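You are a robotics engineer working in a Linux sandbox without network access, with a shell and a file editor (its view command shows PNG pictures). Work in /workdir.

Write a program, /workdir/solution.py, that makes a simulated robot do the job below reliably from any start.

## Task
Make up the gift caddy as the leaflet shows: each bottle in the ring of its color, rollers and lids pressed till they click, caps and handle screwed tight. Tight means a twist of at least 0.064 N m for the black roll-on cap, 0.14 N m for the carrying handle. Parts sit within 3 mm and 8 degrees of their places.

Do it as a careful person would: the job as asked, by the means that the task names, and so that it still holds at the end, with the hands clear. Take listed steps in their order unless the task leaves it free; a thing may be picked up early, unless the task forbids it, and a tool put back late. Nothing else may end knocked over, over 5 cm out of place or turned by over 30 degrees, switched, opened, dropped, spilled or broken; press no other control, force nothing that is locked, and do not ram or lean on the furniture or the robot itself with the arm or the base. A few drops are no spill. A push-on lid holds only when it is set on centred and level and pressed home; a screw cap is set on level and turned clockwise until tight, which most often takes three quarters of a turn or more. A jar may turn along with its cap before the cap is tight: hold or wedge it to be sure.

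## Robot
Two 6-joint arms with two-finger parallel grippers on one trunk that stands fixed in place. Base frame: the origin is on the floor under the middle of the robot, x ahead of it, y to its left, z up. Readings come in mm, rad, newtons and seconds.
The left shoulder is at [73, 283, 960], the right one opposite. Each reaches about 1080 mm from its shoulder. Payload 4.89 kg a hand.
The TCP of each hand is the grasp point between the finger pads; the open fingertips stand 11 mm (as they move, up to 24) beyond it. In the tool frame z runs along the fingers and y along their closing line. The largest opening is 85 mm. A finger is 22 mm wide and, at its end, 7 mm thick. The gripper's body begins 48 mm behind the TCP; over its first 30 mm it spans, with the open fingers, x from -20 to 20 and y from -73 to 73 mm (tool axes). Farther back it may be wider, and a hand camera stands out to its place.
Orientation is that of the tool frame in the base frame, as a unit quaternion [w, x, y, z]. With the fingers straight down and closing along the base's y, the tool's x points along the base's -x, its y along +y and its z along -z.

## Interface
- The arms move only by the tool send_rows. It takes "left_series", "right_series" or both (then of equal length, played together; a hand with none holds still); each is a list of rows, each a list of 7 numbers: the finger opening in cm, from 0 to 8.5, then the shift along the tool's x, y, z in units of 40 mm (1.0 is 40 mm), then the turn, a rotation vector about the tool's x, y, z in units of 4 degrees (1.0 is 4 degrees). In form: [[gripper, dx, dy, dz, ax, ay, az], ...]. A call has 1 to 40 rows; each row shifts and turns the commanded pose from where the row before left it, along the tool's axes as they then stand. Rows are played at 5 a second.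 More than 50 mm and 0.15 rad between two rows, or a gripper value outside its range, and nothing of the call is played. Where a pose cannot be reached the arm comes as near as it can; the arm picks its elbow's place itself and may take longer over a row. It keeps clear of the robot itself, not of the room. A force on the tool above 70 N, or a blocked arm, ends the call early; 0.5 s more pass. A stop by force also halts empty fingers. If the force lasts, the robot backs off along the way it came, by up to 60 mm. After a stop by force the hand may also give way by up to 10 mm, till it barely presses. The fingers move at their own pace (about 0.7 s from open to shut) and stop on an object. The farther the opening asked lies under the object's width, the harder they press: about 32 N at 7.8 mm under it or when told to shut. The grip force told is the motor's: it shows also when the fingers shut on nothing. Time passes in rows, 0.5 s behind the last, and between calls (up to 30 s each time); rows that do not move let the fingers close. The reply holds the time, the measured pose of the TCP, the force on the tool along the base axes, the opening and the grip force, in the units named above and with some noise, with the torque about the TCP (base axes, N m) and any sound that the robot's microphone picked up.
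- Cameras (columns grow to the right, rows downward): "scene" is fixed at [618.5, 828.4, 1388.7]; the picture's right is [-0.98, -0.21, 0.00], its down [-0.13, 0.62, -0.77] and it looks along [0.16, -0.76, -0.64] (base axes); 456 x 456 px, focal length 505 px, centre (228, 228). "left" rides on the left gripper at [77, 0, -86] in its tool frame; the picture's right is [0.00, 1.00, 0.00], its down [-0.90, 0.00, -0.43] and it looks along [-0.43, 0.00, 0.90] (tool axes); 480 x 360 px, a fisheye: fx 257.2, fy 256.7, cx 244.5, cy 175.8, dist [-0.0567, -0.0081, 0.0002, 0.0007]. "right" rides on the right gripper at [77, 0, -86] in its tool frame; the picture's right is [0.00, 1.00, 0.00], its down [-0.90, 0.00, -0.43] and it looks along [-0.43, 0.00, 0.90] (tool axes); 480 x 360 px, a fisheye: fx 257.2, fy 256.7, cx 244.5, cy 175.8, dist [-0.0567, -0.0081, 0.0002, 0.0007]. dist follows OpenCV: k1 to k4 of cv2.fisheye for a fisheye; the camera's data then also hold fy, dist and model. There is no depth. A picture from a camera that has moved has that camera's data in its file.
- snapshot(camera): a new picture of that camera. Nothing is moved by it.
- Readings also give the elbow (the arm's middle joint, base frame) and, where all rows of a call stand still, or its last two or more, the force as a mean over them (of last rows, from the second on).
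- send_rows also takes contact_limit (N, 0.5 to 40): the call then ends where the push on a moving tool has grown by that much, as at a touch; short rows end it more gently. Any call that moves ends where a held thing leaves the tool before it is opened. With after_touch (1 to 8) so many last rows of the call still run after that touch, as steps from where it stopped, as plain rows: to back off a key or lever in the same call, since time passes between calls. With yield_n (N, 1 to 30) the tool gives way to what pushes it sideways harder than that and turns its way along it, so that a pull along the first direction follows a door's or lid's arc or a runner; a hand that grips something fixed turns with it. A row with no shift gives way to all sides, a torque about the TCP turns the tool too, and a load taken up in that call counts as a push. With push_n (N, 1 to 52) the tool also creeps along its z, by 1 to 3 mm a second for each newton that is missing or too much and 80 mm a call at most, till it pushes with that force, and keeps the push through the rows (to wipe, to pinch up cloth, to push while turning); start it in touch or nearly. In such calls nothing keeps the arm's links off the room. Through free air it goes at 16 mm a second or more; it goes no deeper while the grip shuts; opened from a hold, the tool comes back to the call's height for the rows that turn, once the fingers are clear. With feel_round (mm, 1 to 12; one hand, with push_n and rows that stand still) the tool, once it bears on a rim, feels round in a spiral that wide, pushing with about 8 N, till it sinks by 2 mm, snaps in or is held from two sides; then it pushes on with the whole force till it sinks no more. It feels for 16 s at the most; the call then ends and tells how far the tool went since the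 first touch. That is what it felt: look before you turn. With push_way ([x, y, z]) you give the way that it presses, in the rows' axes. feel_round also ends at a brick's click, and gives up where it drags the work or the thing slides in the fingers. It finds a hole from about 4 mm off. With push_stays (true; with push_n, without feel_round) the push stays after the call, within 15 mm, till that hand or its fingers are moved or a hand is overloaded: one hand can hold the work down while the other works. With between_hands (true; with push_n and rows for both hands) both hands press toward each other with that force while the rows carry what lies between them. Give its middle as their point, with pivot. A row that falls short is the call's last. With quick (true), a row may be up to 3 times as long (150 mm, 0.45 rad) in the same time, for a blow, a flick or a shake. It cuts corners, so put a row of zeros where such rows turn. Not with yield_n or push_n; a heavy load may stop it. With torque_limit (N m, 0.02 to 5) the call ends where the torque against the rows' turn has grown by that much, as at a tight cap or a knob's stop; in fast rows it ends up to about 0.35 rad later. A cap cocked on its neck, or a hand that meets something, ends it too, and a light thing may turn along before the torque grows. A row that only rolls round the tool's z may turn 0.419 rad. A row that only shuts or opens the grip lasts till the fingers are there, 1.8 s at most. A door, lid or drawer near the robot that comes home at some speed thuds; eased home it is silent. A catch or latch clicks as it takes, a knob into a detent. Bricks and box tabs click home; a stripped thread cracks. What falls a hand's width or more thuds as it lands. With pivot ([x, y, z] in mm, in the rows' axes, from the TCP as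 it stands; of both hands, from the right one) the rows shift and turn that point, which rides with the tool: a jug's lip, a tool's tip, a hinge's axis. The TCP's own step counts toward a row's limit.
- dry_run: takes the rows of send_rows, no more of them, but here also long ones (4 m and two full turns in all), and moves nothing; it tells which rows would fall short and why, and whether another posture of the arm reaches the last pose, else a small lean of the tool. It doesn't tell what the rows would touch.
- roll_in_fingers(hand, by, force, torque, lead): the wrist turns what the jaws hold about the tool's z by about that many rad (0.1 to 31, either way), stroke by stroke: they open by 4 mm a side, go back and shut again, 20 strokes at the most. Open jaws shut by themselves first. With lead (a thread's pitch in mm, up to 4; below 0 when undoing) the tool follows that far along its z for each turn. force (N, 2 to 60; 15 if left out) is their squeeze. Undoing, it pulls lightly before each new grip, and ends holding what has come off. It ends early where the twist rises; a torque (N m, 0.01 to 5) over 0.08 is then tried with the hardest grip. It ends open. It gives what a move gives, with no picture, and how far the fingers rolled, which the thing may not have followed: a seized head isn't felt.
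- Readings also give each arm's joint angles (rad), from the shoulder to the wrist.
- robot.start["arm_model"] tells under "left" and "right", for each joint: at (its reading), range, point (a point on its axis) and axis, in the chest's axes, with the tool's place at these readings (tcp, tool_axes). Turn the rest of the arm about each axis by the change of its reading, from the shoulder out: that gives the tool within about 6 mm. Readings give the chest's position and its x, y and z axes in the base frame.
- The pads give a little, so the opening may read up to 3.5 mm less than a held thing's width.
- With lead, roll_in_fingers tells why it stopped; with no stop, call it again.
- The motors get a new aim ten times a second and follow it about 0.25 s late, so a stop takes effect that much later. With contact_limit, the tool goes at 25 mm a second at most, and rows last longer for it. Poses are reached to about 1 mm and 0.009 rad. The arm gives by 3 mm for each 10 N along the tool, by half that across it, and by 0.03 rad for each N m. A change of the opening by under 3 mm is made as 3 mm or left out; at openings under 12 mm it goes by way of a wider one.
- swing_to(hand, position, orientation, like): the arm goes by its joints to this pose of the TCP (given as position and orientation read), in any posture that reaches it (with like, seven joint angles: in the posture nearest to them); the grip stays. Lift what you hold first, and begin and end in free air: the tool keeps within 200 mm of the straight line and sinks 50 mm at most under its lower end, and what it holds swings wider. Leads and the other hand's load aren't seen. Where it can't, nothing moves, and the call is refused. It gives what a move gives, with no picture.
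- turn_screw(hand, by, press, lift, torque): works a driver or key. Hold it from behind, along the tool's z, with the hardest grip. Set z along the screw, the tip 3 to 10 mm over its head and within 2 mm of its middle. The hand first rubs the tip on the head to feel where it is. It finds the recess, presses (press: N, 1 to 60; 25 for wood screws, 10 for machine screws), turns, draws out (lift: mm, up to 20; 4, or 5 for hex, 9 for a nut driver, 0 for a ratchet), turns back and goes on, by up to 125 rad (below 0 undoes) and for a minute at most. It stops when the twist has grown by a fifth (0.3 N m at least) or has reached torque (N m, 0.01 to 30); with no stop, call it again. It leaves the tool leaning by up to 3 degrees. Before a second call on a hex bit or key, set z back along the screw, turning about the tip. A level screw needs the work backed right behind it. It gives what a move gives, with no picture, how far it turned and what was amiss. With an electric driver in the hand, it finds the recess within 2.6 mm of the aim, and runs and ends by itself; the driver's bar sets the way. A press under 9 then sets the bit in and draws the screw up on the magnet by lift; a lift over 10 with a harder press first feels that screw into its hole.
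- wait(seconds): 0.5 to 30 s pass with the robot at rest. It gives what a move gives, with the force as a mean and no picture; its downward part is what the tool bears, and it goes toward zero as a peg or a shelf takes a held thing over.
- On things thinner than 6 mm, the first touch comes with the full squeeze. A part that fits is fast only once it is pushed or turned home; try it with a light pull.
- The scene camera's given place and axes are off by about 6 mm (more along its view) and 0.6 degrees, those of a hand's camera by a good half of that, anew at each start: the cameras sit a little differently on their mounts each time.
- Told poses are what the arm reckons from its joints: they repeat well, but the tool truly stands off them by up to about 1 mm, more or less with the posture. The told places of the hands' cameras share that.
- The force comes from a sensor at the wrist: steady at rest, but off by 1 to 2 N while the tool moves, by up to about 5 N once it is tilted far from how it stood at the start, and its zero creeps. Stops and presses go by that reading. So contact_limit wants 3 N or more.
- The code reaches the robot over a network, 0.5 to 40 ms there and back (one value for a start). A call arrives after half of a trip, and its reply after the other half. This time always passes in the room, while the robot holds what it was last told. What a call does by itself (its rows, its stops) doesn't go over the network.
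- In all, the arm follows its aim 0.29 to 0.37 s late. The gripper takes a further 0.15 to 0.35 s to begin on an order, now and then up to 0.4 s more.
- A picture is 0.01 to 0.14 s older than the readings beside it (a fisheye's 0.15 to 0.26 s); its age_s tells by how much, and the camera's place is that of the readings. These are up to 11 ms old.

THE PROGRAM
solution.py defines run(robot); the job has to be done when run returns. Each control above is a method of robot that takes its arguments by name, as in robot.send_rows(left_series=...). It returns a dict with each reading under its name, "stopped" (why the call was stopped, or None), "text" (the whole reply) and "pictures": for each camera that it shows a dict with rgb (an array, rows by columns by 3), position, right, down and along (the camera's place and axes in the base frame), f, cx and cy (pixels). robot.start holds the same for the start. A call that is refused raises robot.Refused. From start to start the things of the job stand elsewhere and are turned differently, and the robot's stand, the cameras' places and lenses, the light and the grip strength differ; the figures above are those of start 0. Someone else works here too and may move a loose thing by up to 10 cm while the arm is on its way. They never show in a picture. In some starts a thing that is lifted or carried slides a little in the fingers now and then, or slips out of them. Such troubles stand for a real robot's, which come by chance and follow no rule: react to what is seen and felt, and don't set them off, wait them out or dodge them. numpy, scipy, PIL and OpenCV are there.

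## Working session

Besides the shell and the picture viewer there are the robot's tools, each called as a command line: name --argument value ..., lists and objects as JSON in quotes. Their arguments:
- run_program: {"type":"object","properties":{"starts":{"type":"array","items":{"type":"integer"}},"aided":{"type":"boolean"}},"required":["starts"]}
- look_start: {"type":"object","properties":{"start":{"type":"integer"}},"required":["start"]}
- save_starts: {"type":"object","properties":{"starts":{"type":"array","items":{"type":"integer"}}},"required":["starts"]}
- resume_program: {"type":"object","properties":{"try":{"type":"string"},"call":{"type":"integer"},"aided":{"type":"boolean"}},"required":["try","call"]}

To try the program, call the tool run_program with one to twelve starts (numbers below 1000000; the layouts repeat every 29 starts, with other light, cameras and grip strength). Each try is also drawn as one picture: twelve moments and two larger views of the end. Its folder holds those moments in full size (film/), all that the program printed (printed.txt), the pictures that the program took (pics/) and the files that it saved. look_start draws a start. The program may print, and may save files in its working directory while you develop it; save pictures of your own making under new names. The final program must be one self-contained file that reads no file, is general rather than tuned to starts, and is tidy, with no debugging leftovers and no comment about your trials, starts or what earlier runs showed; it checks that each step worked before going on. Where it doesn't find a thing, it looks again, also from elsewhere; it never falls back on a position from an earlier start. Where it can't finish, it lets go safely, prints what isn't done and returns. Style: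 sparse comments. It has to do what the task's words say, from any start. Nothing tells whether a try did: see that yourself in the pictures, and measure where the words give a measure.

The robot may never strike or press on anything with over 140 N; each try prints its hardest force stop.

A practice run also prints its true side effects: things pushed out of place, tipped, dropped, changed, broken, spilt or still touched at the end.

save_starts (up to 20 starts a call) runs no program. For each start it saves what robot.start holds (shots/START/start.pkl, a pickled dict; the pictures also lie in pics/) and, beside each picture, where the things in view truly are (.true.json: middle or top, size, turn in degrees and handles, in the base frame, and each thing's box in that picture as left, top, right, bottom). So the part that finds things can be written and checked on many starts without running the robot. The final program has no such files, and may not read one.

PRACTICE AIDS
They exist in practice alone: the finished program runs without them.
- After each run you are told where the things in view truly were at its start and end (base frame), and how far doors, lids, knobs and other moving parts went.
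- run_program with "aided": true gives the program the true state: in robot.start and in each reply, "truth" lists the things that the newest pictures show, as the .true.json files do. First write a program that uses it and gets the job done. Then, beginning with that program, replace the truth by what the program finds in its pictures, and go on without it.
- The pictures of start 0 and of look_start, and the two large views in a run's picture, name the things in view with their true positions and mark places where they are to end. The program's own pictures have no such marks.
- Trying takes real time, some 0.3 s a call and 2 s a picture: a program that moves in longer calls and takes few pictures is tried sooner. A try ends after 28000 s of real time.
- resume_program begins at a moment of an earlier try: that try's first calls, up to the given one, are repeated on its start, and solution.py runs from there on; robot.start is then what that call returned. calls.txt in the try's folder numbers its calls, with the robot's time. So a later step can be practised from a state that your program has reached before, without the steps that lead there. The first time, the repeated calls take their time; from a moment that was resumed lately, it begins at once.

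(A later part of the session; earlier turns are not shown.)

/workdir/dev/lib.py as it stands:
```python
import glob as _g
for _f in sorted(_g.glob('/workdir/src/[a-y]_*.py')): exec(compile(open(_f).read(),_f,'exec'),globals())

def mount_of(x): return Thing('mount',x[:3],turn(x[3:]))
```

```bash
cd /workdir; sed -n 295,360p src/g_job.py; cat dev/harness.py
```

```text
        self.read_load(hand, hand.look())
        return hand

    def read_load(self, hand, view):
        """Measures how the load sits between the fingers; it may have slid or turned."""
        part, R = hand.carried(), hand.measured()[1]
        prior = held_slack(R) if abs(hand.load.axis[1]) < 0.1 else slack(3, 0.2)
        tries = [part.moved(part.p, part.R)]
        if agreement(fit(tries[0], [view], prior, (10, 7, 5, 3, 2)), [view]) < 0.7:
            for angle, slide in itertools.product((0, -0.4, 0.4), (0, -9, 9)):
                swing = turn(R[:, 1] * angle)
                tries.append(fit(part.moved(hand.p + swing @ (part.at(UP * slide) - hand.p), swing @ part.R),
                                 [view], prior, (16, 10, 7, 5, 3, 2)))
        if LENGTH[part.kind] < 40:
            tries.append(fit(flipped(part), [view], prior, (10, 7, 5, 3, 2)))
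        best = max(tries, key=lambda thing: merit(thing, [view]) + 0.12 * (thing is tries[0]))
        if agreement(best, [view]) > 0.5:
            hand.take(best)

    def aim(self, hand, foot, axis, R):
        """The tool pose nearest to R that gives the load a foot and an axis."""
        R = Rotation.align_vectors(axis, R @ hand.load.axis)[0].as_matrix() @ R
        return foot - R @ hand.load.p, R

    def let_go(self, hand, opening):
        hand.load = None
        hand.grip(opening)
        hand.move(hand.p - hand.R[:, 2] * STANDOFF, step=10, rest=2)
        hand.sync()

    def put_down(self, hand, site):
        """Leaves the load on a free spot, if possible so that it can be taken to the site from there."""
        part, solids, best = hand.carried(), self.scene.solids(), None
        choice = [grasp_of(hand.load, hand.width)]
        for onward, pose in self.layovers(hand, part, site):
            if best and onward + 0.5 > best[0]:
                break
            pose = pose.moved(pose.p + UP, pose.R)
            stance = Station(hand.arm, pose, solids, choice).stance(0)
            if stance and (not best or onward + stance.cost < best[0]):
                best = onward + stance.cost, pose, stance
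        if not best:
            raise Trouble(f"there is no place for the {part.kind}")
        _, pose, stance = best
        p, R = stance.p, stance.R
        self.travel(hand, p + UP * HOVER, R, then=[(p, R), (p - R[:, 2] * STANDOFF, R)])
        if not hand.move(p + UP * 3, R, step=3, rest=2, contact_limit=6):
            free = hand.push()
            while hand.push() < free + 1 and hand.p[2] > p[2] - 4:
                hand.move(hand.p - UP * 1.5, rest=3)
        self.scene.loose[pose.moved(pose.p - UP, pose.R)] = 1.0
        self.let_go(hand, stance.opening)

    def gauge(self, hand, site, views):
        """Measures the load against its seat in the views of both hands. Returns the seat's x and y."""
        scene = self.scene
        if not scene.track_caddy(views):
            raise CaddyMoved
        self.read_load(hand, views[0])
        part, host = hand.carried(), site._replace(kind=SEATS[site.kind].host)
        views[1].mount = views[1].mount.moved(views[1].mount.p, views[1].mount.R)
        priors = {part: held_slack(hand.R), scene.caddy: slack((2, 2, 0.1), 1e-4, 0.02), views[1].mount: slack(0.4, 0.001)}
        if host.kind:
            below = scene.seat(host)
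            priors[below] = slack((0.3, 0.3, 0.05), 1e-3)
        adjust(priors, [(thing, view) for thing in priors if thing.kind != "mount" for view in views], (5, 4, 3, 2, 2))
# ---- development harness
import pickle,time,traceback,sys
BLIND=False; UPTO=None; RESUME=None; TEST=None
OUT=open('log.txt','w'); LOG=[]; JOB=[None]; T0=time.time()
def say(*a): print('%6.1f'%JOB[0].link.readings['t'],*[np.round(x,2).tolist() if isinstance(x,(np.ndarray,np.floating)) else x for x in a],flush=True,file=OUT)
_uid=itertools.count()
def dumpthing(t):
    if t is None: return None
    if not hasattr(t,'uid'): t.uid=next(_uid)
    return (t.kind,t.p.copy(),t.R.copy(),t.colour,t.uid)
def model():
    j=JOB[0]; s=j.scene
    return dict(caddy=dumpthing(s.caddy),boards=[*map(dumpthing,s.boards)],leaflet=dumpthing(s.leaflet),loose=[*map(dumpthing,s.loose)],seated={tuple(k):v.copy() for k,v in s.seated.items()},
        loads={h.name:dumpthing(h.load) for h in j.hands},mounts={h.name:(h.mount.p.copy(),h.mount.R.copy()) for h in j.hands},done=[tuple(k) for k in j.done],bounds=s.bounds,bare=s.bare)
def event(what,**k): LOG.append(dict(event=what,t=JOB[0].link.readings['t'],model=model(),state={k:v for k,v in JOB[0].link.readings.items() if k not in('pictures','text','truth')},**k))
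def _look(self):
    st={k:v for k,v in self.link.readings.items() if k not in('pictures','text','truth')}
    r=self.link.call('snapshot',camera=self.name); pic=r['pictures'][self.name]; d=dict(pic); d.pop('rgb')
    tag=[f.name for f in traceback.extract_stack()[:-1] if f.name in('survey','find','fetch','pick','insert','confirm','press','screw','regain_caddy','put_down','audit')]
    LOG.append(dict(d,event='look',hand=self.name,tag=tag[-1] if tag else '',n=r.get('taken'),t=st['t'],state=st,model=model(),truth=r.get('truth')))
    return self.view(pic)
Hand.look=_look
def wrap(cls,name,before=None,after=None):
    old=getattr(cls,name)
    def new(self,*a,**k):
        b=before(self,*a,**k) if before else None
        r=old(self,*a,**k)
        if after: after(self,b,r,*a,**k)
        return r
    setattr(cls,name,new)
def lean_of(R): return round(float(np.degrees(np.arccos(np.clip(-R[2,2],-1,1)))))
wrap(Job,'advance',lambda s,site:event('advance',site=tuple(site)) or say('--',title(site),site.at,'real %.0f cpu %.0f'%(time.time()-T0,time.process_time())))
wrap(Job,'pick',lambda s,h,part,p,R,w:(say('pick',h.name,part.kind,np.round(part.middle,1),part.axis,'lean',lean_of(R),'open',h.opening),event('pick',hand=h.name,part=dumpthing(part))),lambda s,b,r,h,*a:say(' got',h.width))
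wrap(Job,'let_go',lambda s,h,o:event('let_go',hand=h.name))
wrap(Job,'put_down',None,lambda s,b,r,h,site:say('put down',np.round(list(s.scene.loose)[-1].middle),list(s.scene.loose)[-1].axis))
wrap(Job,'recover',lambda s,t:(say('TROUBLE',t),event('trouble',text=str(t))))
_print=print
def print(*a,**k):
    if 'file' in k or 'trying again' not in str(a[0]): _print(*a,**k)
wrap(Job,'survey',None,lambda s,b,r,*a:(say('survey',s.scene.caddy.p,{k:sum(p.kind==k for p in s.scene.loose) for k in PARTS},[(b.kind,np.round(b.p[:2])) for b in s.scene.boards],s.scene.leaflet and np.round(s.scene.leaflet.p),'wall',s.scene.bounds['p'][2,1]+s.scene.bounds['half'][2,1],s.scene.bounds['p'][1,0]-s.scene.bounds['half'][1,0],[h.mount.p.round(1) for h in s.hands]),event('survey')))
wrap(Job,'read_load',lambda s,h,v:h.load,lambda s,b,r,h,v:(say(' load dp',h.load.p-b.p,'da %.1f'%np.degrees(np.arccos(np.clip(h.load.axis@b.axis,-1,1))),'agree %.2f'%agreement(h.carried(),[v])),event('read_load',hand=h.name)))
wrap(Job,'gauge',lambda s,h,site,v:(h.load,s.scene.seat(site).p),lambda s,b,r,h,site,v:(say(' gauge dp',h.load.p-b[0].p,'target',(r-b[1])[:2],'agree',np.array([agreement(t,[u]) for t in(h.carried(),s.scene.caddy) for u in v])),event('gauge',hand=h.name,site=tuple(site),wmount=(v[1].mount.p,v[1].mount.R))))
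TW=[]
wrap(Hand,'twist',None,lambda s,b,r,*a:TW.append('%.0f'%(100*r)))
wrap(Job,'stroke',lambda *a:TW.clear(),lambda s,b,r,h,site,*a:say('  stroke %.1f+%.2f'%(s.turned[site],r[0]),'twist %.2f drift %.2f'%r[1:],' '.join(TW),'z %.1f'%h.measured()[0][2]))
wrap(Job,'screw_plan',None,lambda s,b,r,site:say(' screw',r[0].name,'lean',lean_of(r[1].grasp.R),'stroke %.1f'%(r[1].first-r[1].last),'hold',r[2] and lean_of(r[2].R)))
def conf(s,site,views,height,*a):
    seen=fit(s.scene.seat(site,height),views,slack((1,1,2),.03),(8,6,4,3,2)); say(' confirm',site.kind,seen.middle-s.scene.seat(site,height).middle,'tilt %.1f'%np.degrees(np.arccos(min(1,seen.axis[2]))),'agree %.2f'%agreement(seen,views))
wrap(Job,'confirm',conf)
_call=Link.call
def call(self,control,**k):
    r=_call(self,control,**k); self.n=getattr(self,'n',0)+1
    if control!='snapshot':
        h=[h for h in HANDS if h+'_series' in k][0]; f=sys._getframe(1); names=[]
        while f: names.append(f.f_code.co_name); f=f.f_back
        fine=names[2]=='press' and 'travel' not in names or names[2] in('probe','put_down') and 'travel' not in names
        if r['stopped'] or r.get('heard') or fine: say('   #%d'%self.n,names[2],h[0],r[h+'_position'],'F',r.get(h+'_mean force',r[h+'_force']),'Tz',r[h+'_torque'][2],'w',r[h+'_gripper_width'],r.get('heard') or '',(r['stopped'] or '')[:70])
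    return r
Link.call=call
def run(robot):
    if BLIND:
        Job.read_load=lambda s,h,v:event('read_load',hand=h.name); Job.confirm=lambda s,site,*a:SEATS[site.kind].home
        def gauge(s,h,site,v):
            s.scene.track_caddy(v); event('gauge',hand=h.name,site=tuple(site)); return s.scene.seat(site).p*[1,1,0]
        Job.gauge=gauge
    if RESUME:
        def unplain(x):
            if isinstance(x,tuple) and x and x[0]=='nd': return np.frombuffer(x[3],np.dtype(x[1])).reshape(x[2]).copy()
            if isinstance(x,dict): return {k:unplain(v) for k,v in x.items()}
            return type(x)(map(unplain,x)) if isinstance(x,(list,tuple)) else x
        m,more,st=unplain(pickle.loads(lzma.decompress(base64.b85decode(RESUME))))
        for k,v in {**st,**more}.items(): robot.start.setdefault(k,v)
    job=JOB[0]=Job(robot)
    if RESUME:
        s=job.scene; thing=lambda a:a and Thing(*a[:4]); s.caddy=thing(m['caddy']); s.boards=[*map(thing,m['boards'])]; s.leaflet=thing(m['leaflet']); s.loose={thing(a):1. for a in m['loose']}
        s.seated={Site(*k):v for k,v in m['seated'].items()}; s.bounds=m['bounds']; s.bare=m['bare']; job.done={Site(*k) for k in m['done']}; job.turned={k:0. for k in s.seated}
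        for h in job.hands:
            h.load=thing(m['loads'][h.name]); h.mount.p,h.mount.R=m['mounts'][h.name]
            if h.load: h.opening=h.width-8
        job.survey=lambda *a:event('survey')
    if TEST: job.work=lambda:TEST(job)
    if UPTO:
        old=job.next_site; job.next_site=lambda kind:old(kind) if kind in UPTO else None
    try:
        try: job.work()
        except Exception: traceback.print_exc(file=sys.stdout)
        job.finish()
    finally:
        _print([e['text'] for e in LOG if e['event']=='trouble'][:6].__repr__()[:300]); event('end'); pickle.dump(LOG,open('log.pkl','wb')); say('real %.0f cpu %.0f'%(time.time()-T0,time.process_time()))
```

```bash
cd /workdir; cat src/e_robot.py src/f_scene.py
```

```text
# ---------------------------------------------------------------- the hands

ROW_SHIFT, ROW_TURN, SQUEEZE = 45.0, 0.14, 8.0


class Link:
    """The robot, with its latest readings and a count of the clicks that it has heard."""

    def __init__(self, robot):
        self.robot, self.readings, self.clicks = robot, dict(robot.start), 0

    def call(self, control, **arguments):
        try:
            reply = getattr(self.robot, control)(**arguments)
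        except self.robot.Refused as refusal:
            raise Trouble(f"a call was refused: {refusal}") from None
        self.readings.update(reply)
        self.clicks += any(sound in str(reply.get("heard")) for sound in ("snap", "click"))
        return reply


class Hand:
    """An arm with its gripper and camera. p and R are the pose last asked for; the load is in the tool's frame."""

    def __init__(self, link, name, net):
        self.link, self.name, self.net = link, name, net
        self.arm = Arm(link.robot.start, name)
        self.mount = Thing("mount", np.zeros(3), np.eye(3))
        self.opening, self.load, self.misses, self.busy = min(self.width, 85.0), None, 0, False
        self.sync()
        self.first_pads = pads(self.p, self.R, self.width)

    def reading(self, name):
        return np.array(self.link.readings[f"{self.name}_{name}"], float)

    @property
    def width(self):
        return float(np.clip(self.reading("gripper_width"), 0, 86))

    def measured(self):
        return self.reading("position"), Rotation.from_quat(self.reading("orientation")[[1, 2, 3, 0]]).as_matrix()

    def sync(self):
        self.p, self.R = self.measured()

    def holds(self):
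        return self.reading("grasp_force") > 8 and self.width > self.opening + 3

    def carried(self):
        p, R = self.measured()
        return self.load.moved(p + R @ self.load.p, R @ self.load.R)

    def take(self, part):
        p, R = self.measured()
        self.load = part.moved((part.p - p) @ R, R.T @ part.R)

    def shape(self, opening=None):
        """Balls in the tool frame that cover the hand and its load, now and at another opening."""
        openings = {round(min(width, 85)) for width in (self.width, self.width if opening is None else opening)}
        return np.vstack([*map(hand_balls, openings), *([skin(self.load)] if self.load else [])])

    def body(self, *poses, opening=None):
        """Balls that cover the arm, as it stands or at the given poses."""
        return np.vstack([balls for p, R in poses or [(self.p, self.R)]
                          for balls in (carry(self.shape(opening), p, R), self.arm.balls(self.arm.joints(p, R)[0]))])

    def play(self, poses, rest=0, **limits):
        """Goes through the poses, one a row, and rests for some rows. Tells whether a limit ended it."""
        poses = poses + [poses[-1]] * rest
        for first in range(0, len(poses), 40):
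            rows = []
            for p, R in poses[first:first + 40]:
                shift, twist = (p - self.p) @ self.R / 40, np.degrees(turn_of(self.R.T @ R)) / 4
                rows.append([round(float(value), 6) for value in (self.opening / 10, *shift, *twist)])
                self.p, self.R = p, R
            try:
                stopped = self.link.call("send_rows", **{self.name + "_series": rows}, **limits)["stopped"]
            except Trouble:
                self.sync()
                raise
            if stopped:
                self.sync()
            if self.load and not self.holds():
                raise Trouble(f"the {self.load.kind} slipped out of the fingers")
            if stopped and not limits:
                raise Trouble(stopped)
            if stopped:
                return True
        return False

    def move(self, p, R=None, step=ROW_SHIFT / 2, rest=0, **limits):
        twist = turn_of(self.R.T @ (self.R if R is None else R))
        count = int(max(norm(p - self.p) / step, norm(twist) / ROW_TURN)) + 1
        return self.play([(self.p + (p - self.p) * f, self.R @ turn(twist * f))
                          for f in np.arange(1, count + 1) / count], rest, **limits)

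    def settle(self, p, R=None):
        """Goes to a pose in free air and takes out what is left of the miss."""
        R = self.R if R is None else R
        for _ in range(2):
            self.move(p, R, rest=2)
            self.sync()
            if norm(self.p - p) < 0.25 and norm(turn_of(self.R.T @ R)) < 0.004:
                break

    def follow(self, legs):
        poses = [(self.p, self.R)]
        for leg in legs:
            p, R = self.arm.pose(leg)
            effort = np.maximum(norm(np.diff(p, axis=0)) / ROW_SHIFT,
                                norm(turn_of(np.swapaxes(R[:-1], 1, 2) @ R[1:])) / ROW_TURN)
            run = np.r_[0, np.cumsum(effort + 1e-9)]
            # The last row of each leg is a short one, so that the arm does not cut the corner.
            ease = min(0.3, run[-1] / 2)
            marks = np.r_[np.linspace(0, run[-1] - ease, 2 + int(run[-1] - ease))[1:], run[-1]]
            share = np.interp(marks, run, np.linspace(0, 1, len(run)))
            poses += zip(*self.arm.pose(leg[0] + (leg[-1] - leg[0]) * share[:, None]))
        self.play(poses[1:] or poses, rest=2)
        self.sync()

    def grip(self, opening):
        self.opening = float(np.clip(opening, 0, 85))
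        self.play([(self.p, self.R)], rest=2)

    def push(self):
        """The upward force on the tool. It is exact after rows of rest."""
        return self.reading("mean force")[2]

    def wrench(self):
        return np.array([self.reading("force"), self.reading("torque")])

    def twist(self, point, zero):
        """The torque about the vertical through a point, beyond an earlier wrench."""
        force, torque = self.wrench() - zero
        return (torque + np.cross(self.measured()[0] - point, force) / 1000)[2]

    def view(self, picture):
        return View(picture, self.mount, segment(np.asarray(picture["rgb"]), self.net))

    def look(self):
        return self.view(self.link.call("snapshot", camera=self.name)["pictures"][self.name])
# ---------------------------------------------------------------- what is known of the table

Site = namedtuple("Site", "kind at colour")
# Heights of a part's foot over the table: where it meets its seat, where it is let go, and where it ends.
Seat = namedtuple("Seat", "mouth release home host")
SEATS = {
    "bottle": Seat(24.8, 9.8, 9, None), "roller": Seat(83, 78.5, 75.3, "bottle"), "cap": Seat(97, 76.6, 71.5, "bottle"),
    "pot": Seat(24.8, 9.8, 9, None), "lid": Seat(44, 37.5, 35.2, "pot"),
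    "dipper": Seat(24.8, 9.8, 9, None), "handle": Seat(24.8, 18.2, 11.5, None),
}
SITES = ([Site(kind, at, colour) for kind in PARTS[:3] for at, colour in zip(RINGS, COLOURS)]
         + [Site(kind, at, None) for kind in ("pot", "lid") for at in WELLS]
         + [Site("dipper", DIPPER_HOLE, None), Site("handle", INSERT, None)])
COUNT = {kind: sum(site.kind == kind for site in SITES) for kind in PARTS}

CELL = 10
GRID = np.stack(np.meshgrid(np.arange(450.0, 1250, CELL), np.arange(-850.0, 850, CELL), TABLE, indexing="ij"), -1)[:, :, 0]
REACH = (600, 1050), (-600, 600)
TRUNK = box((-500, -200, 0), (230, 200, 1100))


def top_view(views, *channels):
    """For each cell of the table's plane, the share of the views that show one of the channels there."""
    total = weight = 0
    for view in views:
        cover, *shares = view.read(GRID, "cover", *channels)
        near = (cover < 0.5) / norm(GRID - view.eye) ** 4
        total, weight = total + near * sum(shares), weight + near
    return total / (weight + 1e-13)


def witnessed(part, views):
    return sum(good > 0.5 * count > 3 for good, count in (support(part, view) for view in views))


def rested(part, views):
    """The part, set level if it plainly stands or lies flat on the table or on a board."""
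    if LENGTH[part.kind] > 50 and part.axis[2] < -0.7:
        part = fit(flipped(part), views)
    tilt, doubt = np.arcsin(np.clip(part.axis[2], -1, 1)), rad({"roller": 20, "pot": 4, "lid": 4}.get(part.kind, 7))
    if abs(tilt) > np.pi / 2 - doubt:
        axis, height = UP * np.sign(tilt), LENGTH[part.kind] / 2
    elif abs(tilt) < doubt and part.kind not in ("dipper", "handle"):
        axis, height = unit(part.axis * [1, 1, 0]), RADIUS[part.kind]
    else:
        return part
    for level in (TABLE, TABLE + BOARD_SIZE[2]):
        if abs(part.middle[2] - height - level) < 3:
            middle = np.r_[part.middle[:2], level + height]
            part = part.moved(middle - axis * LENGTH[part.kind] / 2, upright(axis))
            return fit(part, views, slack((5, 5, 1e-3), 1e-4, 1), (3, 2, 2))
    return part


class Scene:
    def __init__(self, wall):
        self.caddy, self.boards, self.leaflet, self.bare = None, [], None, None
        self.loose, self.seated = {}, {}
        # Till the table has been seen, the hands stay high, near, and no farther right than they began.
        self.bounds = np.hstack([TRUNK, box((560, -1500, 0), (1500, 1500, TABLE + 155)),
                                 box((950, -1500, 0), (1500, 1500, 1100)), box((-500, -1500, 0), (1500, wall, 2500))])

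    def seat(self, site, height=None):
        """The part as it sits on a site, or as it would with its foot at some height."""
        local = self.seated.get(site, np.r_[site.at, SEATS[site.kind].home])
        hidden = {"roller": SEATS["roller"].mouth, "cap": 0, "lid": 0}.get(site.kind, CADDY_SIZE[2])
        foot = self.caddy.at(local if height is None else [*local[:2], height])
        return Thing(site.kind, foot, np.eye(3), site.colour, self.caddy.p[2] + hidden)

    def solids(self, *without):
        things = [self.caddy, self.leaflet, *self.boards, *self.loose]
        things += [self.seat(site) for site in self.seated if site not in without]
        return np.hstack([self.bounds] + [solids_of(thing) for thing in things if thing and thing not in without])

    def find_caddy(self, views):
        caddy = find_flat("caddy", views, REACH)
        if agreement(caddy, facing(caddy.p, views) or views) < 0.12:
            raise Trouble("the caddy was not seen")
        self.caddy = caddy

    def track_caddy(self, views):
        """Follows the caddy's small moves, and tells whether it is still about there."""
        caddy = fit(self.caddy.moved(self.caddy.p, self.caddy.R), views, slack((5, 5, 0.1), 1e-4, 0.05), (14, 9, 6, 4, 3, 2))
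        if agreement(caddy, views) > 0.4:
            self.caddy = caddy
        return self.caddy is caddy

    def survey(self, views):
        """Finds the table, the wall along its right edge, the leaflet, the boards and the parts."""
        top = top_view(views, "table", "board")
        x, y = GRID[:, 0, 0], GRID[0, :, 1]
        front = x[(top[:, abs(y) < 500].mean(1) > 0.5).argmax()] - CELL
        beside = y[top[(x > front + CELL) & (x < front + 250)].mean(0) < 0.4]
        right, left = beside[beside < -400].max(initial=y[0]) + CELL, beside[beside > 400].min(initial=y[-1])
        table = (x[:, None] > front) & (y >= right) & (y < left)
        self.bare = table & ((top > 0.5) | (top_view(views, "caddy", "stand") > 0.3))
        self.bounds = np.hstack([TRUNK, box((front, -1500, 0), (1500, 1500, TABLE)),
                                 box((-500, -1500, 0), (1500, right + 5, 2500)),
                                 box((-500, -1500, 0), (front + 30, right + 35, 2500))])
        self.leaflet = find_leaflet(table & (top_view(views, "leaflet") > 0.6), views)
        self.boards = find_boards(GRID[table & (top_view(views, "board") > 0.5)], views)
        self.refresh(views)

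    def refresh(self, views, centre=None, radius=130):
        """Brings the loose parts up to date, everywhere or round a point."""
        def near(point):
            return centre is None or norm((point - centre)[:2]) < radius

        for part in list(self.loose):
            seen = facing(part.middle, views)
            if near(part.middle) and len(seen) > 1:
                again = fit(part.moved(part.p, part.R), seen, slack(1, 0.05), (5, 3, 2))
                good, count = np.sum([support(again, view) for view in seen], 0)
                if good < 0.35 * count - 3:
                    del self.loose[part]
        for kind in PARTS:
            known = [part for part in [*self.loose, *map(self.seat, self.seated)] if part.kind == kind]
            for part in find_parts(kind, views, known, near):
                self.enter(part, facing(part.middle, views, 8))

    def enter(self, part, views):
        """Enters a loose part, unless better ones leave no room for it."""
        part = rested(part, views)
        if part.kind == "bottle":
            part.colour = COLOURS[colour_votes(part.at(SHAPES["bottle"][1].inner), views).argmax()]
        self.loose[part] = merit(part, views)
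        kept = {}
        for other in sorted(self.loose, key=self.loose.get, reverse=True):
            rivals = [thing for thing in [*kept, *map(self.seat, self.seated)] if clash(other, thing)]
            if not rivals and (self.loose[other] > 0.9 or sum(thing.kind == other.kind for thing in [*kept, *self.seated])
                               < COUNT[other.kind]):
                kept[other] = self.loose[other]
        self.loose = kept
        return part

    def examine(self, part, views):
        """The part's pose from close views, or None if it is gone."""
        self.loose.pop(part, None)
        tries = [fit(part.moved(part.p, part.R), views), fit(flipped(part), views),
                 part_near(part.kind, [part.middle], views)]
        best = max(tries, key=lambda thing: merit(thing, views) + 0.03 * (thing is tries[0]))
        if witnessed(best, views) < 2 or norm(best.middle - part.middle) > 25:
            return None
        best = self.enter(best, views)
        return best if best in self.loose else None

    def spots(self, part, centre):
        """A few free, level places for a part, well apart from each other."""
        solids, size, options = self.solids(part), LENGTH[part.kind] / 2 + 40, []
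        cells = GRID.reshape(-1, 3)
        bare = self.bare.ravel() | (cdist(cells[:, :2], [part.middle[:2]])[:, 0] < LENGTH[part.kind] / 2)
        inland = cv2.distanceTransform(bare.reshape(self.bare.shape).astype(np.uint8), cv2.DIST_L2, 5).ravel() * CELL
        on_board = np.max([(BOARD_SIZE - abs(board.local(cells)))[:, :2].min(1) for board in self.boards] or [0 * inland], 0)
        for level, space in ((TABLE, inland - 5), (TABLE + BOARD_SIZE[2], np.minimum(inland, 1.6 * on_board))):
            places = np.column_stack([cells[:, :2], np.tile([level + 6, 0], (len(cells), 1))])[:, None]
            above = solids[solids["p"][:, 2] + solids["extent"][:, 2] > level + 3]
            space = np.minimum(space, room(places, above, most=size))
            options += [(space[i] - 0.06 * norm(cells[i, :2] - centre), np.r_[cells[i, :2], level])
                        for i in np.flatnonzero(space > size - 22)]
        chosen = []
        for _, spot in sorted(options, key=lambda option: -option[0]):
            if len(chosen) < 4 and all(norm(spot - other) > 70 for other in chosen):
                chosen.append(spot)
        return chosen


def clash(thing, other):
    if thing.kind == other.kind:
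        return overlap(thing, other)
    return any(room(np.r_[a.middle, 0][None], solids_of(b)) <= 0 for a, b in ((thing, other), (other, thing)))


def find_leaflet(mask, views):
    labels = cv2.connectedComponents(mask.astype(np.uint8))[1]
    cells = GRID[mask & (labels == np.bincount(labels[mask], minlength=1).argmax())]
    if len(cells) < 150:
        return None
    foot = cells[cells[:, 0] < np.percentile(cells[:, 0], 2) + 60]
    tries = [fit(Thing("leaflet", [foot[:, 0].min() + 10, foot[:, 1].mean() + aside, TABLE], np.eye(3)), views,
                 slack((50, 50, 0.01), 1e-4, 0.3), (30, 25, 20, 14, 10, 6, 4)) for aside in (-60, 0, 60)]
    return max(tries, key=lambda thing: agreement(thing, views))


def find_boards(cells, views):
    boards = []
    while len(boards) < len(STANDS) and len(cells) > 150:
        crowd = cdist(cells, cells) < BOARD_SIZE[0] * 1.3
        group = cells[crowd[crowd.sum(1).argmax()]]
        centre, _, degrees = cv2.minAreaRect(group[:, :2].astype(np.float32))
        near = facing(np.r_[centre, TABLE], views, 10) or views
        tries = [fit(Thing(kind, [*centre, TABLE], turn(UP * rad(degrees + 90 * quarter))), near,
                     slack((50, 50, 0.01), 1e-4, 1), (14, 10, 6, 4, 3, 2)) for kind in STANDS for quarter in range(4)]
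        boards.append(max(tries, key=lambda thing: merit(thing, near)))
        cells = cells[(abs(boards[-1].local(cells)) - BOARD_SIZE)[:, :2].max(1) > 25]
    return boards
```

```bash
cd /workdir; cat src/b_things.py; cat dev/train.py; cat dev/t3.log | tail -5; cat dev/fake.out | tail
```

```text
# ---------------------------------------------------------------- the things

TABLE = 740.0
COLOURS = ("lavender", "green", "rose", "citrus")
PARTS = ("bottle", "roller", "cap", "pot", "lid", "dipper", "handle")
CHANNELS = PARTS + ("robot", "caddy", "stand", "board", "leaflet", "table", "face", "hollow") + COLOURS

# The convex sections of each part, as (height, radius) pairs.
PROFILES = {
    "bottle": [[(0, 13), (57, 13), (62, 8)], [(62, 8), (74, 8)]],
    "roller": [[(0, 5.8), (8, 5.8)], [(8, 8), (17.5, 8), (21, 3.6), (22, 1.5)]],
    "cap": [[(0, 12.7), (31, 12.7)]],
    "pot": [[(0, 22), (35, 22)]],
    "lid": [[(0, 24.5), (12, 24.5)]],
    "dipper": [[(0, 4.6), (62, 4.6)], [(62, 6), (63.5, 11), (84.5, 11), (89, 3)]],
    "handle": [[(0, 3.9), (10, 3.9)], [(10, 8.5), (14, 8.5), (17, 6)], [(17, 6), (112, 6)],
               [(112, 7), (118, 15), (131, 15), (135, 10)]],
}
LENGTH = {kind: sections[-1][-1][0] for kind, sections in PROFILES.items()}
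RADIUS = {kind: max(r for section in sections for _, r in section) for kind, sections in PROFILES.items()}

CADDY_SIZE, BOARD_SIZE = (115, 78, 24.8), (120, 114, 10)
RINGS = [(x, 46) for x in (-84, -28, 28, 84)]
WELLS = [(x, -46) for x in (-72, 0, 72)]
DIPPER_HOLE, INSERT = (92, -3), (0, 0)
HOLES = [(at, 13.55) for at in RINGS] + [(at, 22.5) for at in WELLS] + [(DIPPER_HOLE, 5), (INSERT, 4)]
# The stands on the two boards: place, radius and height.
STANDS = {
    "bottle board": [((x, y), r, h) for x, r, h in ((-75, 11, 12), (78, 17.5, 6)) for y in (-84, -28, 28, 84)],
    "pot board": [((85, 50), 12.5, 28), ((85, -50), 13, 20)],
}
LEAFLET = [(0, 0), (141, 266), (190, 0)]
LEAFLET_HALF_WIDTH = 210

# What the net marks in one channel: a union of convex pieces. A flat one shows from the side it faces.
Patch = namedtuple("Patch", "channel pieces facing inner")


def patch(channel, pieces, facing=0):
    pieces = [np.array(piece, float) for piece in pieces]
    mixes = [np.random.default_rng(0).dirichlet(np.full(len(piece), 2.0 / len(piece)), 12) for piece in pieces]
    return Patch(channel, pieces, facing, np.vstack([mix @ piece for mix, piece in zip(mixes, pieces)]))


def lathe(section, at=(0, 0)):
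    spokes = heading(np.arange(24) * np.pi / 12) * 1.005
    return np.vstack([spokes * radius + [*at, height] for height, radius in section])


def block(x, y, *heights):
    return list(itertools.product((-x, x), (-y, y), heights))


def disc(channel, height, radius, facing=1):
    return patch(channel, [lathe([(height, radius)])], facing)


SHAPES = {kind: [patch(kind, map(lathe, sections))] for kind, sections in PROFILES.items()}
SHAPES["bottle"] += [patch("colour", [lathe([(19.5, 13), (53, 13)])]), disc("face", 74, 8)]
SHAPES["roller"] += [patch("face", [lathe([(18.5, 5), (21, 3.6), (22, 1.5)])], 1), disc("hollow", 0, 5.8, -1)]
SHAPES["cap"] += [disc("face", 31, 12.7), disc("hollow", 0, 10, -1)]
SHAPES["pot"] += [disc("hollow", 35, 20)]
SHAPES["lid"] += [disc("face", 12, 24.5), disc("hollow", 0, 22.5, -1)]
SHAPES["caddy"] = [
    patch("caddy", [block(*CADDY_SIZE, 0)]), patch("face", [block(*CADDY_SIZE)], 1),
    patch("colour", [lathe([(CADDY_SIZE[2], 19.5)], at) for at in RINGS], 1),
    patch("hollow", [lathe([(CADDY_SIZE[2], radius)], at) for at, radius in HOLES], 1)]
SHAPES.update({name: [
    patch("board", [block(*BOARD_SIZE, 0)]),
    patch("stand", [lathe([(BOARD_SIZE[2], r), (BOARD_SIZE[2] + h, r)], at) for at, r, h in stands])]
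    for name, stands in STANDS.items()})
SHAPES["leaflet"] = [patch("leaflet", [[(x, y * LEAFLET_HALF_WIDTH, z) for x, z in LEAFLET for y in (-1, 1)]])]
PAD_OUTLINE = [(PAD_HALF_WIDTH, -PAD_LENGTH), (PAD_HALF_WIDTH, -5), (9.5, -1.9), (6, -0.5)]
SHAPES["pad"] = [patch("face", [[(side * x, y, z) for side in (-1, 1) for x, z in PAD_OUTLINE for y in (-0.6, 0.6)]])]


def upright(axis):
    return np.column_stack([*across(axis), axis])


class Thing:
    def __init__(self, kind, p, R, colour=None, hidden_below=0.0):
        self.kind, self.p, self.R = kind, np.array(p, float), R
        self.colour, self.hidden_below = colour, hidden_below

    def moved(self, p, R):
        return Thing(self.kind, p, R, self.colour)

    def at(self, local):
        return self.p + np.asarray(local, float) @ self.R.T

    def local(self, points):
        return (points - self.p) @ self.R

    @property
    def axis(self):
        return self.R[:, 2]

    @property
    def middle(self):
        return self.p + self.axis * LENGTH.get(self.kind, 0) / 2


def pads(p, R, opening):
    """The rubber faces of the two fingers."""
    return [Thing("pad", p + R @ [0, side * (opening / 2 + 0.8), fingertip(opening)], R) for side in (-1, 1)]
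import os; os.environ['OPENBLAS_NUM_THREADS']='1'
import sys,time,pickle,glob,numpy as np,cv2
cv2.setNumThreads(1)
from concurrent.futures import ThreadPoolExecutor
f32=np.float32; NC=19; W=(24,32,40,40,32); CROP=160; IGN=1<<30
def init(rng):
    def L(k,i,o,g=1.): return [(rng.standard_normal((k*k*i,o))*g*np.sqrt(2/(k*k*i))).astype(f32),np.zeros(o,f32)]
    P=[];c=3
    for n,w in enumerate(W): P+=[L(3 if n==0 else 1,4*c,w,.8),L(3,w,w,.4)]; c=w
    for w in W[-2::-1]: P+=[L(1,c,w,.4),L(3,w,w,.4)]; c=w
    P.append(L(1,c,NC,.2)); P[-1][1][:]=-3; return P
def cols(x):
    n,h,w,c=x.shape; p=np.zeros((n*(h+2)*(w+2)+2*(w+2)+2,c),f32); p[:n*(h+2)*(w+2)].reshape(n,h+2,w+2,c)[:,1:-1,1:-1]=x
    return np.ascontiguousarray(np.lib.stride_tricks.as_strided(p,(len(p)-2,3*c),p.strides))
def conv3(x,Wt):
    n,h,w,c=x.shape; X=cols(x); m=n*(h+2)*(w+2); Wt=Wt.reshape(3,3*c,-1); y=X[:m]@Wt[0]; y+=X[w+2:m+w+2]@Wt[1]; y+=X[2*(w+2):]@Wt[2]
    return y.reshape(n,h+2,w+2,-1)[:,:h,:w],X
class Tape:
    def __init__(s,P): s.P=P; s.i=0; s.st=[]; s.G=[None]*len(P)
    def layer(s,x):
        Wt,b=s.P[s.i]; s.i+=1
        if len(Wt)==x.shape[-1]: s.st.append(x); return (x.reshape(-1,len(Wt))@Wt+b).reshape(*x.shape[:3],-1)
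        y,X=conv3(x,Wt); s.st.append(X); return y+b
    def back(s,g,need=True):
        s.i-=1; Wt,b=s.P[s.i]; X=s.st.pop(); n,h,w,o=g.shape; g2=g.reshape(-1,o); gb=np.ones(len(g2),f32)@g2
        if X.ndim==4: s.G[s.i]=[X.reshape(-1,len(Wt)).T@g2,gb]; return (g2@Wt.T).reshape(n,h,w,-1)
        gp=np.zeros((n,h+2,w+2,o),f32); gp[:,:h,:w]=g; gp=gp.reshape(-1,o); m=len(gp)
        s.G[s.i]=[np.vstack([X[k*(w+2):k*(w+2)+m].T@gp for k in range(3)]),gb]
        if need: return conv3(g,np.ascontiguousarray(Wt.reshape(3,3,-1,o)[::-1,::-1].transpose(0,1,3,2)))[0]
    def refine(s,x):
        x=np.maximum(x,0); y=np.maximum(s.layer(x),0); s.st.append((x>0,y>0)); return x+y
    def rback(s,g):
        a,b=s.st.pop(); return (g+s.back(g*b))*a
def s2d(x): n,h,w,c=x.shape; return x.reshape(n,h//2,2,w//2,2,c).transpose(0,1,3,2,4,5).reshape(n,h//2,w//2,4*c)
def d2s(x): n,h,w,c=x.shape; return x.reshape(n,h,w,2,2,c//4).transpose(0,1,3,2,4,5).reshape(n,2*h,2*w,c//4)
CW=np.array([3,8,4,2,2,4,4,.4,1,2,.5,.5,.4,2,4,2,2,2,2],f32)
def grads(P,x,y,w):
    T=Tape(P); lv=[]
    for _ in W: x=T.refine(T.layer(s2d(x))); lv.append(x)
    for sk in lv[-2::-1]:
        u=T.layer(x); n,h,ww,c=u.shape; x=T.refine((sk.reshape(n,h,2,ww,2,c)+u[:,:,None,:,None]).reshape(sk.shape))
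    z=T.layer(x); p=1/(1+np.exp(-np.clip(z,-20,20))); e=p-y; g=e*w; loss=(g*e).reshape(-1,NC).sum(0); g*=CW/(g.size/NC)
    g=T.back(g); sk=[]
    for _ in W[1:]:
        g=T.rback(g); sk.append(g); g=T.back(g[:,::2,::2]+g[:,1::2,::2]+g[:,::2,1::2]+g[:,1::2,1::2])
    for k in range(len(W)-1,-1,-1):
        g=T.back(T.rback(g),k>0)
        if k: g=d2s(g)+sk[k-1]
    return T.G,loss,(y*w).reshape(-1,NC).sum(0)
class Data:
    def __init__(s,dirs):
        s.items=[]; s.w=[]
        for d in dirs:
            d,_,wt=d.partition(':')
            for f in sorted(glob.glob(d+'/*.pkl')):
                meta=pickle.load(open(f,'rb')); s.items+=[(f[:-4]+'.npy',i,m) for i,m in enumerate(meta)]; s.w+=[float(wt or 1)*m.get('w',1) for m in meta]
        s.cum=np.cumsum(s.w)/sum(s.w); print(len(s.items),'pictures',flush=True)
    def sample(s,rng):
        f,i,m=s.items[np.searchsorted(s.cum,rng.random())]; a=np.array(np.load(f,mmap_mode='r')[i])
        sp=m['spots']
        c=sp[rng.integers(len(sp))]+rng.uniform(-55,55,2) if len(sp) and rng.random()<.8 else rng.uniform([40,40],[440,320])
        k=np.exp(rng.uniform(-.2,.3)); an=rng.normal(0,.15) if rng.random()<.7 else rng.uniform(-3.2,3.2); fl=rng.choice([-1,1])
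        A=np.array([[np.cos(an)*fl,-np.sin(an)],[np.sin(an)*fl,np.cos(an)]])/k; c=np.clip(c,[55,55],[425,305]); M=np.c_[A,c-A@[CROP/2,CROP/2]]
        x=cv2.warpAffine(np.ascontiguousarray(a[...,:3]),M,(CROP,CROP),flags=cv2.WARP_INVERSE_MAP|(cv2.INTER_CUBIC if rng.random()<.7 else cv2.INTER_LINEAR),borderValue=(0,0,0)).astype(f32)/255
        code=cv2.warpAffine(np.ascontiguousarray(a[...,3]),M,(CROP,CROP),flags=cv2.WARP_INVERSE_MAP|cv2.INTER_NEAREST,borderValue=255)
        if rng.random()<.3: x=cv2.GaussianBlur(x,(0,0),rng.uniform(.4,1.))
        g=x.mean(2,keepdims=True); x=np.clip(g+(x-g)*f32(rng.uniform(.8,1.2)),0,1)**f32(np.exp(rng.normal(0,.12)))
        x=x*(np.exp(rng.normal(0,.04,3)+rng.normal(0,.16))).astype(f32)+rng.standard_normal(x.shape,f32)*f32(rng.uniform(0,.015))
        Y=m['y'];Wt=m['wt']; q=[code[a::2,b::2] for a in(0,1) for b in(0,1)]
        y=Y[q[0]]+Y[q[1]]+Y[q[2]]+Y[q[3]]; w=np.minimum(Wt[q[0]],Wt[q[3]])
        return np.clip(x,0,1)*f32(255/64)-2,y*f32(.25),w.astype(f32)
def ns(G):
    X=G/(np.linalg.norm(G)+1e-12); t=X.shape[0]>X.shape[1]; X=X.T if t else X
    for _ in range(5): A=X@X.T; X=3.4445*X+(-4.775*A+2.0315*A@A)@X
    return X.T if t else X
if __name__=='__main__':
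    out,secs,lr,start=sys.argv[1],float(sys.argv[2]),float(sys.argv[3]),sys.argv[4]; D=Data(sys.argv[5:]); seed=int(time.time())
    P=init(np.random.default_rng(0)) if start=='-' else pickle.load(open(start,'rb')); rngs=[np.random.default_rng([seed,k]) for k in range(2)]
    M=[[np.zeros_like(a) for a in l] for l in P]; V=[[np.zeros_like(a) for a in l] for l in P]; pool=ThreadPoolExecutor(2); t0=time.time(); it=0; acc=np.zeros((2,NC)); nxt=0
    def work(k):
        tot=None
        for _ in range(3):
            r=grads(P,*map(np.stack,zip(*[D.sample(rngs[k]) for _ in range(2)])))
            tot=r if tot is None else ([[a+b for a,b in zip(u,v)] for u,v in zip(tot[0],r[0])],tot[1]+r[1],tot[2]+r[2])
        return tot
    while (f:=(time.time()-t0)/secs)<1:
        R=list(pool.map(work,(0,1))); it+=1; a=lr*min(it/40,1,(1-f)*1.5+.01)
        G=[[u+v for u,v in zip(x,y)] for x,y in zip(R[0][0],R[1][0])]; nrm=np.sqrt(sum((g**2).sum() for l in G for g in l)); avg=nrm if it==1 else .98*avg+.02*min(nrm,2*avg); sc=f32(min(1,1.5*avg/nrm))
        for i,l in enumerate(P):
            for j in(0,1):
                g=G[i][j]*sc; M[i][j]+=.08*(g-M[i][j])
                if j==0 and i<len(P)-1: l[0]*=f32(1-a*.03); l[0]-=f32(a)*ns(.92*M[i][0]+.08*g).astype(f32)
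                else: V[i][j]+=.01*(g*g-V[i][j]); l[j]-=f32(a*.3)*M[i][j]/(np.sqrt(V[i][j]/(1-.99**it))+1e-9)
        acc+=np.array([R[0][1]+R[1][1],R[0][2]+R[1][2]])
        if f>nxt: nxt+=.1; print(it,'%.2f'%f,' '.join('%.0f'%v for v in 1000*acc[0]/(acc[1]+1)),flush=True); acc[:]=0; pickle.dump(P,open(out,'wb'))
    print(it,' '.join('%.0f'%v for v in 1000*acc[0]/(acc[1]+1))); pickle.dump(P,open(out,'wb'))
7434 0.60 102 283 169 183 108 443 285 102 55 229 83 237 106 108 121 115 90 143 188
8619 0.70 95 261 157 161 97 402 252 95 50 214 77 223 100 103 115 111 85 136 168
9787 0.80 88 240 139 159 86 361 226 89 45 210 73 208 95 93 108 102 79 126 158
10700 0.90 82 224 129 141 75 339 208 84 41 201 69 198 88 86 101 98 78 116 151
11794 77 205 118 136 69 301 175 77 38 192 62 186 85 82 96 89 75 114 139
Not done: citrus roller, citrus cap
83 calls 493 sim 1080 cpu 45 layovers ['bottle', 'roller'] detours 16 0
     13 ('citrus roller', 'no grasp reaches the roller', ['advance', 'bring', 'fetch', 'choose'])
Not done: citrus roller, citrus cap
84 calls 494 sim 1049 cpu 50 layovers ['roller'] detours 16 0
     13 ('citrus roller', 'no grasp reaches the roller', ['advance', 'bring', 'fetch', 'choose'])
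Not done: citrus roller, green cap, citrus cap
85 calls 468 sim 1036 cpu 50 layovers ['bottle', 'roller'] detours 18 0
     13 ('citrus roller', 'no grasp reaches the roller', ['advance', 'bring', 'fetch', 'choose'])
     13 ('green cap', 'no hand can turn the cap', ['advance', 'screw', 'screw_plan'])
```

```bash
cd /workdir; export OPENBLAS_NUM_THREADS=1; ls -la dev/fake.out dev/fake.py src/*.py; cat dev/fake.py; cat dev/fake.out | cut -c1-150 | head -70
```

```text
-rw-r--r-- 1 agent agent  7519 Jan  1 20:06 dev/fake.out
-rw-r--r-- 1 agent agent  4332 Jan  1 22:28 dev/fake.py
-rw-r--r-- 1 agent agent  6863 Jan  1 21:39 src/a_geom.py
-rw-r--r-- 1 agent agent  4675 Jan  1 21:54 src/b_things.py
-rw-r--r-- 1 agent agent 15273 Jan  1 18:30 src/c_vision.py
-rw-r--r-- 1 agent agent 16532 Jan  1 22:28 src/d_plan.py
-rw-r--r-- 1 agent agent  6102 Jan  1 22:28 src/e_robot.py
-rw-r--r-- 1 agent agent 10682 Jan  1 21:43 src/f_scene.py
-rw-r--r-- 1 agent agent 32711 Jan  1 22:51 src/g_job.py
# kinematic dry run of the whole job on the clean layouts
import os,sys,time,pickle,traceback,lib
from lib import *
from label import TSIZE
from replay import START
class Fake:
    class Refused(Exception): pass
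    def __init__(s):
        s.start=dict(START); s.st={k:v for k,v in START.items() if k!='pictures'}; s.n=0; s.t=0; s.held={h:0 for h in HANDS}; s.f=0
    def send_rows(s,left_series=None,right_series=None,**k):
        h='left' if left_series else 'right'; rows=left_series or right_series; assert len(rows)<=40
        p=np.array(s.st[h+'_position']); R=Rotation.from_quat(s.st[h+'_orientation'],scalar_first=True).as_matrix()
        names=[f.name for f in traceback.extract_stack()]
        for r in rows:
            q=3 if k.get('quick') else 1
            assert norm(np.array(r[1:4]))*40<=50*q and norm(np.array(r[4:]))*rad(4)<=.15*q,(r,names)
            p=p+R@np.array(r[1:4])*40; R=R@turn(np.array(r[4:])*rad(4))
        w=rows[-1][0]*10; hand=JOB.hands[h=='right']
        m=hand.arm.joints(p,R)[1]
        if m<-.02: print('   margin',round(float(m),2),h,names[-6:-1])
        if 'grip' in names: s.held[h]=w+8 if w<s.st[h+'_gripper_width']-4 and not s.held[h] else 0
        heard=''
        if names[-5]=='press' and len(rows)<=5: s.f+=5; heard='snap'*(s.f==15); p=np.array(s.st[h+'_position'])-UP*(s.f<15)*2; hand.p=p
        else: s.f=0
        s.st.update({h+'_position':p,h+'_orientation':Rotation.from_matrix(R).as_quat(scalar_first=True),h+'_gripper_width':s.held[h] or w,h+'_grasp_force':35*bool(s.held[h]),h+'_mean force':[0,0,s.f],
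          h+'_torque':[0,0,.3*('stroke' in names and 'grip' not in names and JOB.turned[CUR[0]]>(1 if CUR[0].kind=='handle' or any(h.busy for h in JOB.hands) else 13))],h+'_force':[0,0,0],'stopped':None,'heard':heard})
        s.n+=1; s.t+=len(rows)*.2+.5; return s.st
lib.WEIGHTS=''; lib.unpack=lambda t:None
class V:
    def __init__(s,h): s.eye=h.p+h.R@CAMERA_AT
Hand.look=lambda s:V(s)
lib.fit=lambda t,*a,**k:t; lib.support=lambda *a:(10,10); lib.rested=lambda t,v:t
Scene.refresh=lambda *a:None; Scene.examine=lambda s,p,v:p; Scene.track_caddy=lambda *a:True
Job.read_load=lambda *a:None; Job.confirm=lambda s,site,*a:SEATS[site.kind].home; Job.gauge=lambda s,h,site,v:s.scene.seat(site).p*[1,1,0]
def setup(start):
    global JOB
    F=pickle.load(open(f'/workdir/dev/fits/{start}.pkl','rb')); T=[Thing(*a) for a in F['things']]; tb=F['table']
    JOB=j=Job(Fake()); s=j.scene
    def survey(turned=0):
        list(j.sweep()); s.caddy=[t for t in T if t.kind=='caddy'][0]; [j.circle(h,3) for h in j.hands[::-1]]
        s.boards=[t for t in T if 'board' in t.kind]; s.leaflet=[t for t in T if t.kind=='leaflet'][0]; s.loose={t:1. for t in T if t.kind in PARTS}
        s.bounds=np.hstack([TRUNK,box((tb[0]-5,-1500,0),(1500,1500,TABLE)),box((-500,-1500,0),(1500,tb[1]+10,2500)),box((-500,-1500,0),(tb[0]+25,tb[1]+40,2500))])
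        x,y=GRID[...,0],GRID[...,1]; s.bare=(x>tb[0])&(y>tb[1])&(y<tb[1]+TSIZE[1])&~((x>tb[0]+270)&(y<tb[1]+200))
    j.survey=survey; return j
_pd=Job.put_down; PD=[]
def pd(s,h,site):
    PD.append(h.load.kind[0]); _pd(s,h,site)
    if os.environ.get('V'): t=list(s.scene.loose)[-1]; print('put',h.name,t.kind,t.colour,t.middle.round(),t.axis.round(1))
_sp=Job.screw_plan; SP=[]
def sp(s,site): r=_sp(s,site); SP.append('%.1f%s'%(r[1].first-r[1].last,'W'*(not r[2] and site.kind=='cap'))); return r
Job.screw_plan=sp
Job.put_down=pd
_rc=Job.recover; TR=[]
def rc(s,t): TR.append((title(CUR[0]),str(t),[f.name for f in traceback.extract_tb(t.__traceback__)][2:])); [s.withdraw(h) for h in s.hands]
Job.recover=rc
_ad=Job.advance; CUR=[None]
def ad(s,site): CUR[0]=site; return _ad(s,site)
Job.advance=ad
_dt=lib.detour; DT=[]
def dt(*a):
    r=_dt(*a); DT.append(bool(r))
    if os.environ.get('V'): print([f.name for f in traceback.extract_stack()][3:-2],r and len(r),a[0].round(1),a[1].round(1))
    return r
lib.detour=dt
if __name__=='__main__':
    for st in sys.argv[1:]:
        t=time.time(); PD.clear(); SP.clear(); TR.clear(); DT.clear(); j=setup(int(st)); j.work(); j.finish()
        print(st,'calls',j.link.robot.n,'sim %.0f cpu %.0f'%(j.link.robot.t,time.time()-t),'layovers',''.join(PD),'strokes',*SP,'detours',sum(DT),len(DT)-sum(DT),flush=True)
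        for k,c in Counter(map(str,TR)).items(): print('    ',c,k)
Not done: citrus roller, citrus cap
58 calls 493 sim 1062 cpu 31 layovers ['roller'] detours 21 0
     13 ('citrus roller', 'no grasp reaches the roller', ['advance', 'bring', 'fetch', 'choose'])
The caddy is made up.
59 calls 597 sim 1282 cpu 77 layovers ['bottle', 'bottle', 'bottle', 'roller', 'roller'] detours 17 0
Not done: rose roller, citrus roller, rose cap, citrus cap
60 calls 427 sim 927 cpu 106 layovers ['roller', 'roller'] detours 22 0
     12 ('rose roller', 'no grasp reaches the roller', ['advance', 'bring', 'fetch', 'choose'])
     14 ('citrus roller', 'no grasp reaches the roller', ['advance', 'bring', 'fetch', 'choose'])
Not done: citrus roller, citrus cap
61 calls 497 sim 1072 cpu 49 layovers ['bottle', 'roller'] detours 22 0
     13 ('citrus roller', 'no grasp reaches the roller', ['advance', 'bring', 'fetch', 'choose'])
The caddy is made up.
62 calls 535 sim 1178 cpu 38 layovers ['bottle'] detours 23 0
Not done: citrus roller, lavender cap, citrus cap
63 calls 469 sim 1039 cpu 44 layovers ['roller'] detours 20 0
     13 ('citrus roller', 'no grasp reaches the roller', ['advance', 'bring', 'fetch', 'choose'])
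     13 ('lavender cap', 'no hand can turn the cap', ['advance', 'screw', 'screw_plan'])
The caddy is made up.
64 calls 621 sim 1352 cpu 81 layovers ['bottle', 'bottle', 'bottle', 'bottle', 'handle'] detours 25 0
The caddy is made up.
65 calls 559 sim 1199 cpu 48 layovers ['bottle', 'bottle'] detours 23 0
Not done: rose roller, citrus roller, rose cap, citrus cap
66 calls 465 sim 1001 cpu 100 layovers ['bottle', 'bottle', 'roller', 'roller'] detours 12 0
     12 ('rose roller', 'no grasp reaches the roller', ['advance', 'bring', 'fetch', 'choose'])
     14 ('citrus roller', 'no grasp reaches the roller', ['advance', 'bring', 'fetch', 'choose'])
Not done: citrus roller, green cap, citrus cap
67 calls 450 sim 1013 cpu 42 layovers ['roller'] detours 17 0
     13 ('citrus roller', 'no grasp reaches the roller', ['advance', 'bring', 'fetch', 'choose'])
     13 ('green cap', 'no hand can turn the cap', ['advance', 'screw', 'screw_plan'])
Not done: citrus roller, citrus cap
68 calls 475 sim 1035 cpu 41 layovers ['roller'] detours 23 0
     13 ('citrus roller', 'no grasp reaches the roller', ['advance', 'bring', 'fetch', 'choose'])
Not done: green cap, rose cap, citrus cap
69 calls 525 sim 1164 cpu 76 layovers ['bottle', 'bottle', 'bottle', 'handle'] detours 24 1
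     13 ('green cap', 'no hand can turn the cap', ['advance', 'screw', 'screw_plan'])
     13 ('rose cap', 'no hand can turn the cap', ['advance', 'screw', 'screw_plan'])
     13 ('citrus cap', 'no hand can turn the cap', ['advance', 'screw', 'screw_plan'])
Not done: green cap
70 calls 500 sim 1122 cpu 27 layovers [] detours 22 0
     13 ('green cap', 'no hand can turn the cap', ['advance', 'screw', 'screw_plan'])
The caddy is made up.
71 calls 557 sim 1209 cpu 59 layovers ['handle'] detours 25 0
Not done: citrus roller, citrus cap
72 calls 488 sim 1042 cpu 58 layovers ['bottle', 'roller'] detours 20 0
     13 ('citrus roller', 'no grasp reaches the roller', ['advance', 'bring', 'fetch', 'choose'])
Not done: lavender bottle, citrus bottle, lavender roller, citrus roller, lavender cap, citrus cap
73 calls 807 sim 1644 cpu 406 layovers ['bottle', 'bottle', 'bottle', 'bottle', 'bottle', 'bottle', 'bottle', 'bottle', 'bottle', 'bottle', 'bottle', 
Not done: rose roller, citrus roller, green cap, rose cap, citrus cap
74 calls 444 sim 1007 cpu 87 layovers ['bottle', 'roller', 'roller', 'handle'] detours 25 0
     12 ('rose roller', 'no grasp reaches the roller', ['advance', 'bring', 'fetch', 'choose'])
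     14 ('citrus roller', 'no grasp reaches the roller', ['advance', 'bring', 'fetch', 'choose'])
     13 ('green cap', 'no hand can turn the cap', ['advance', 'screw', 'screw_plan'])
Not done: citrus roller, citrus cap
75 calls 482 sim 1036 cpu 37 layovers ['roller'] detours 15 0
     13 ('citrus roller', 'no grasp reaches the roller', ['advance', 'bring', 'fetch', 'choose'])
Not done: rose roller, citrus roller, green cap, rose cap, citrus cap
76 calls 426 sim 929 cpu 70 layovers ['bottle', 'roller', 'roller'] detours 23 0
     12 ('rose roller', 'no grasp reaches the roller', ['advance', 'bring', 'fetch', 'choose'])
     14 ('citrus roller', 'no grasp reaches the roller', ['advance', 'bring', 'fetch', 'choose'])
     13 ('green cap', 'no hand can turn the cap', ['advance', 'screw', 'screw_plan'])
Not done: green roller, rose roller, citrus roller, green cap, rose cap, citrus cap
77 calls 374 sim 837 cpu 85 layovers ['roller', 'roller', 'roller'] detours 19 0
     14 ('rose roller', 'no grasp reaches the roller', ['advance', 'bring', 'fetch', 'choose'])
     14 ('citrus roller', 'no grasp reaches the roller', ['advance', 'bring', 'fetch', 'choose'])
     11 ('green roller', 'no grasp reaches the roller', ['advance', 'bring', 'fetch', 'choose'])
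Not done: rose roller, citrus roller, green cap, rose cap, citrus cap
78 calls 419 sim 913 cpu 68 layovers ['bottle', 'roller', 'roller'] detours 18 0
     12 ('rose roller', 'no grasp reaches the roller', ['advance', 'bring', 'fetch', 'choose'])
     14 ('citrus roller', 'no grasp reaches the roller', ['advance', 'bring', 'fetch', 'choose'])
```

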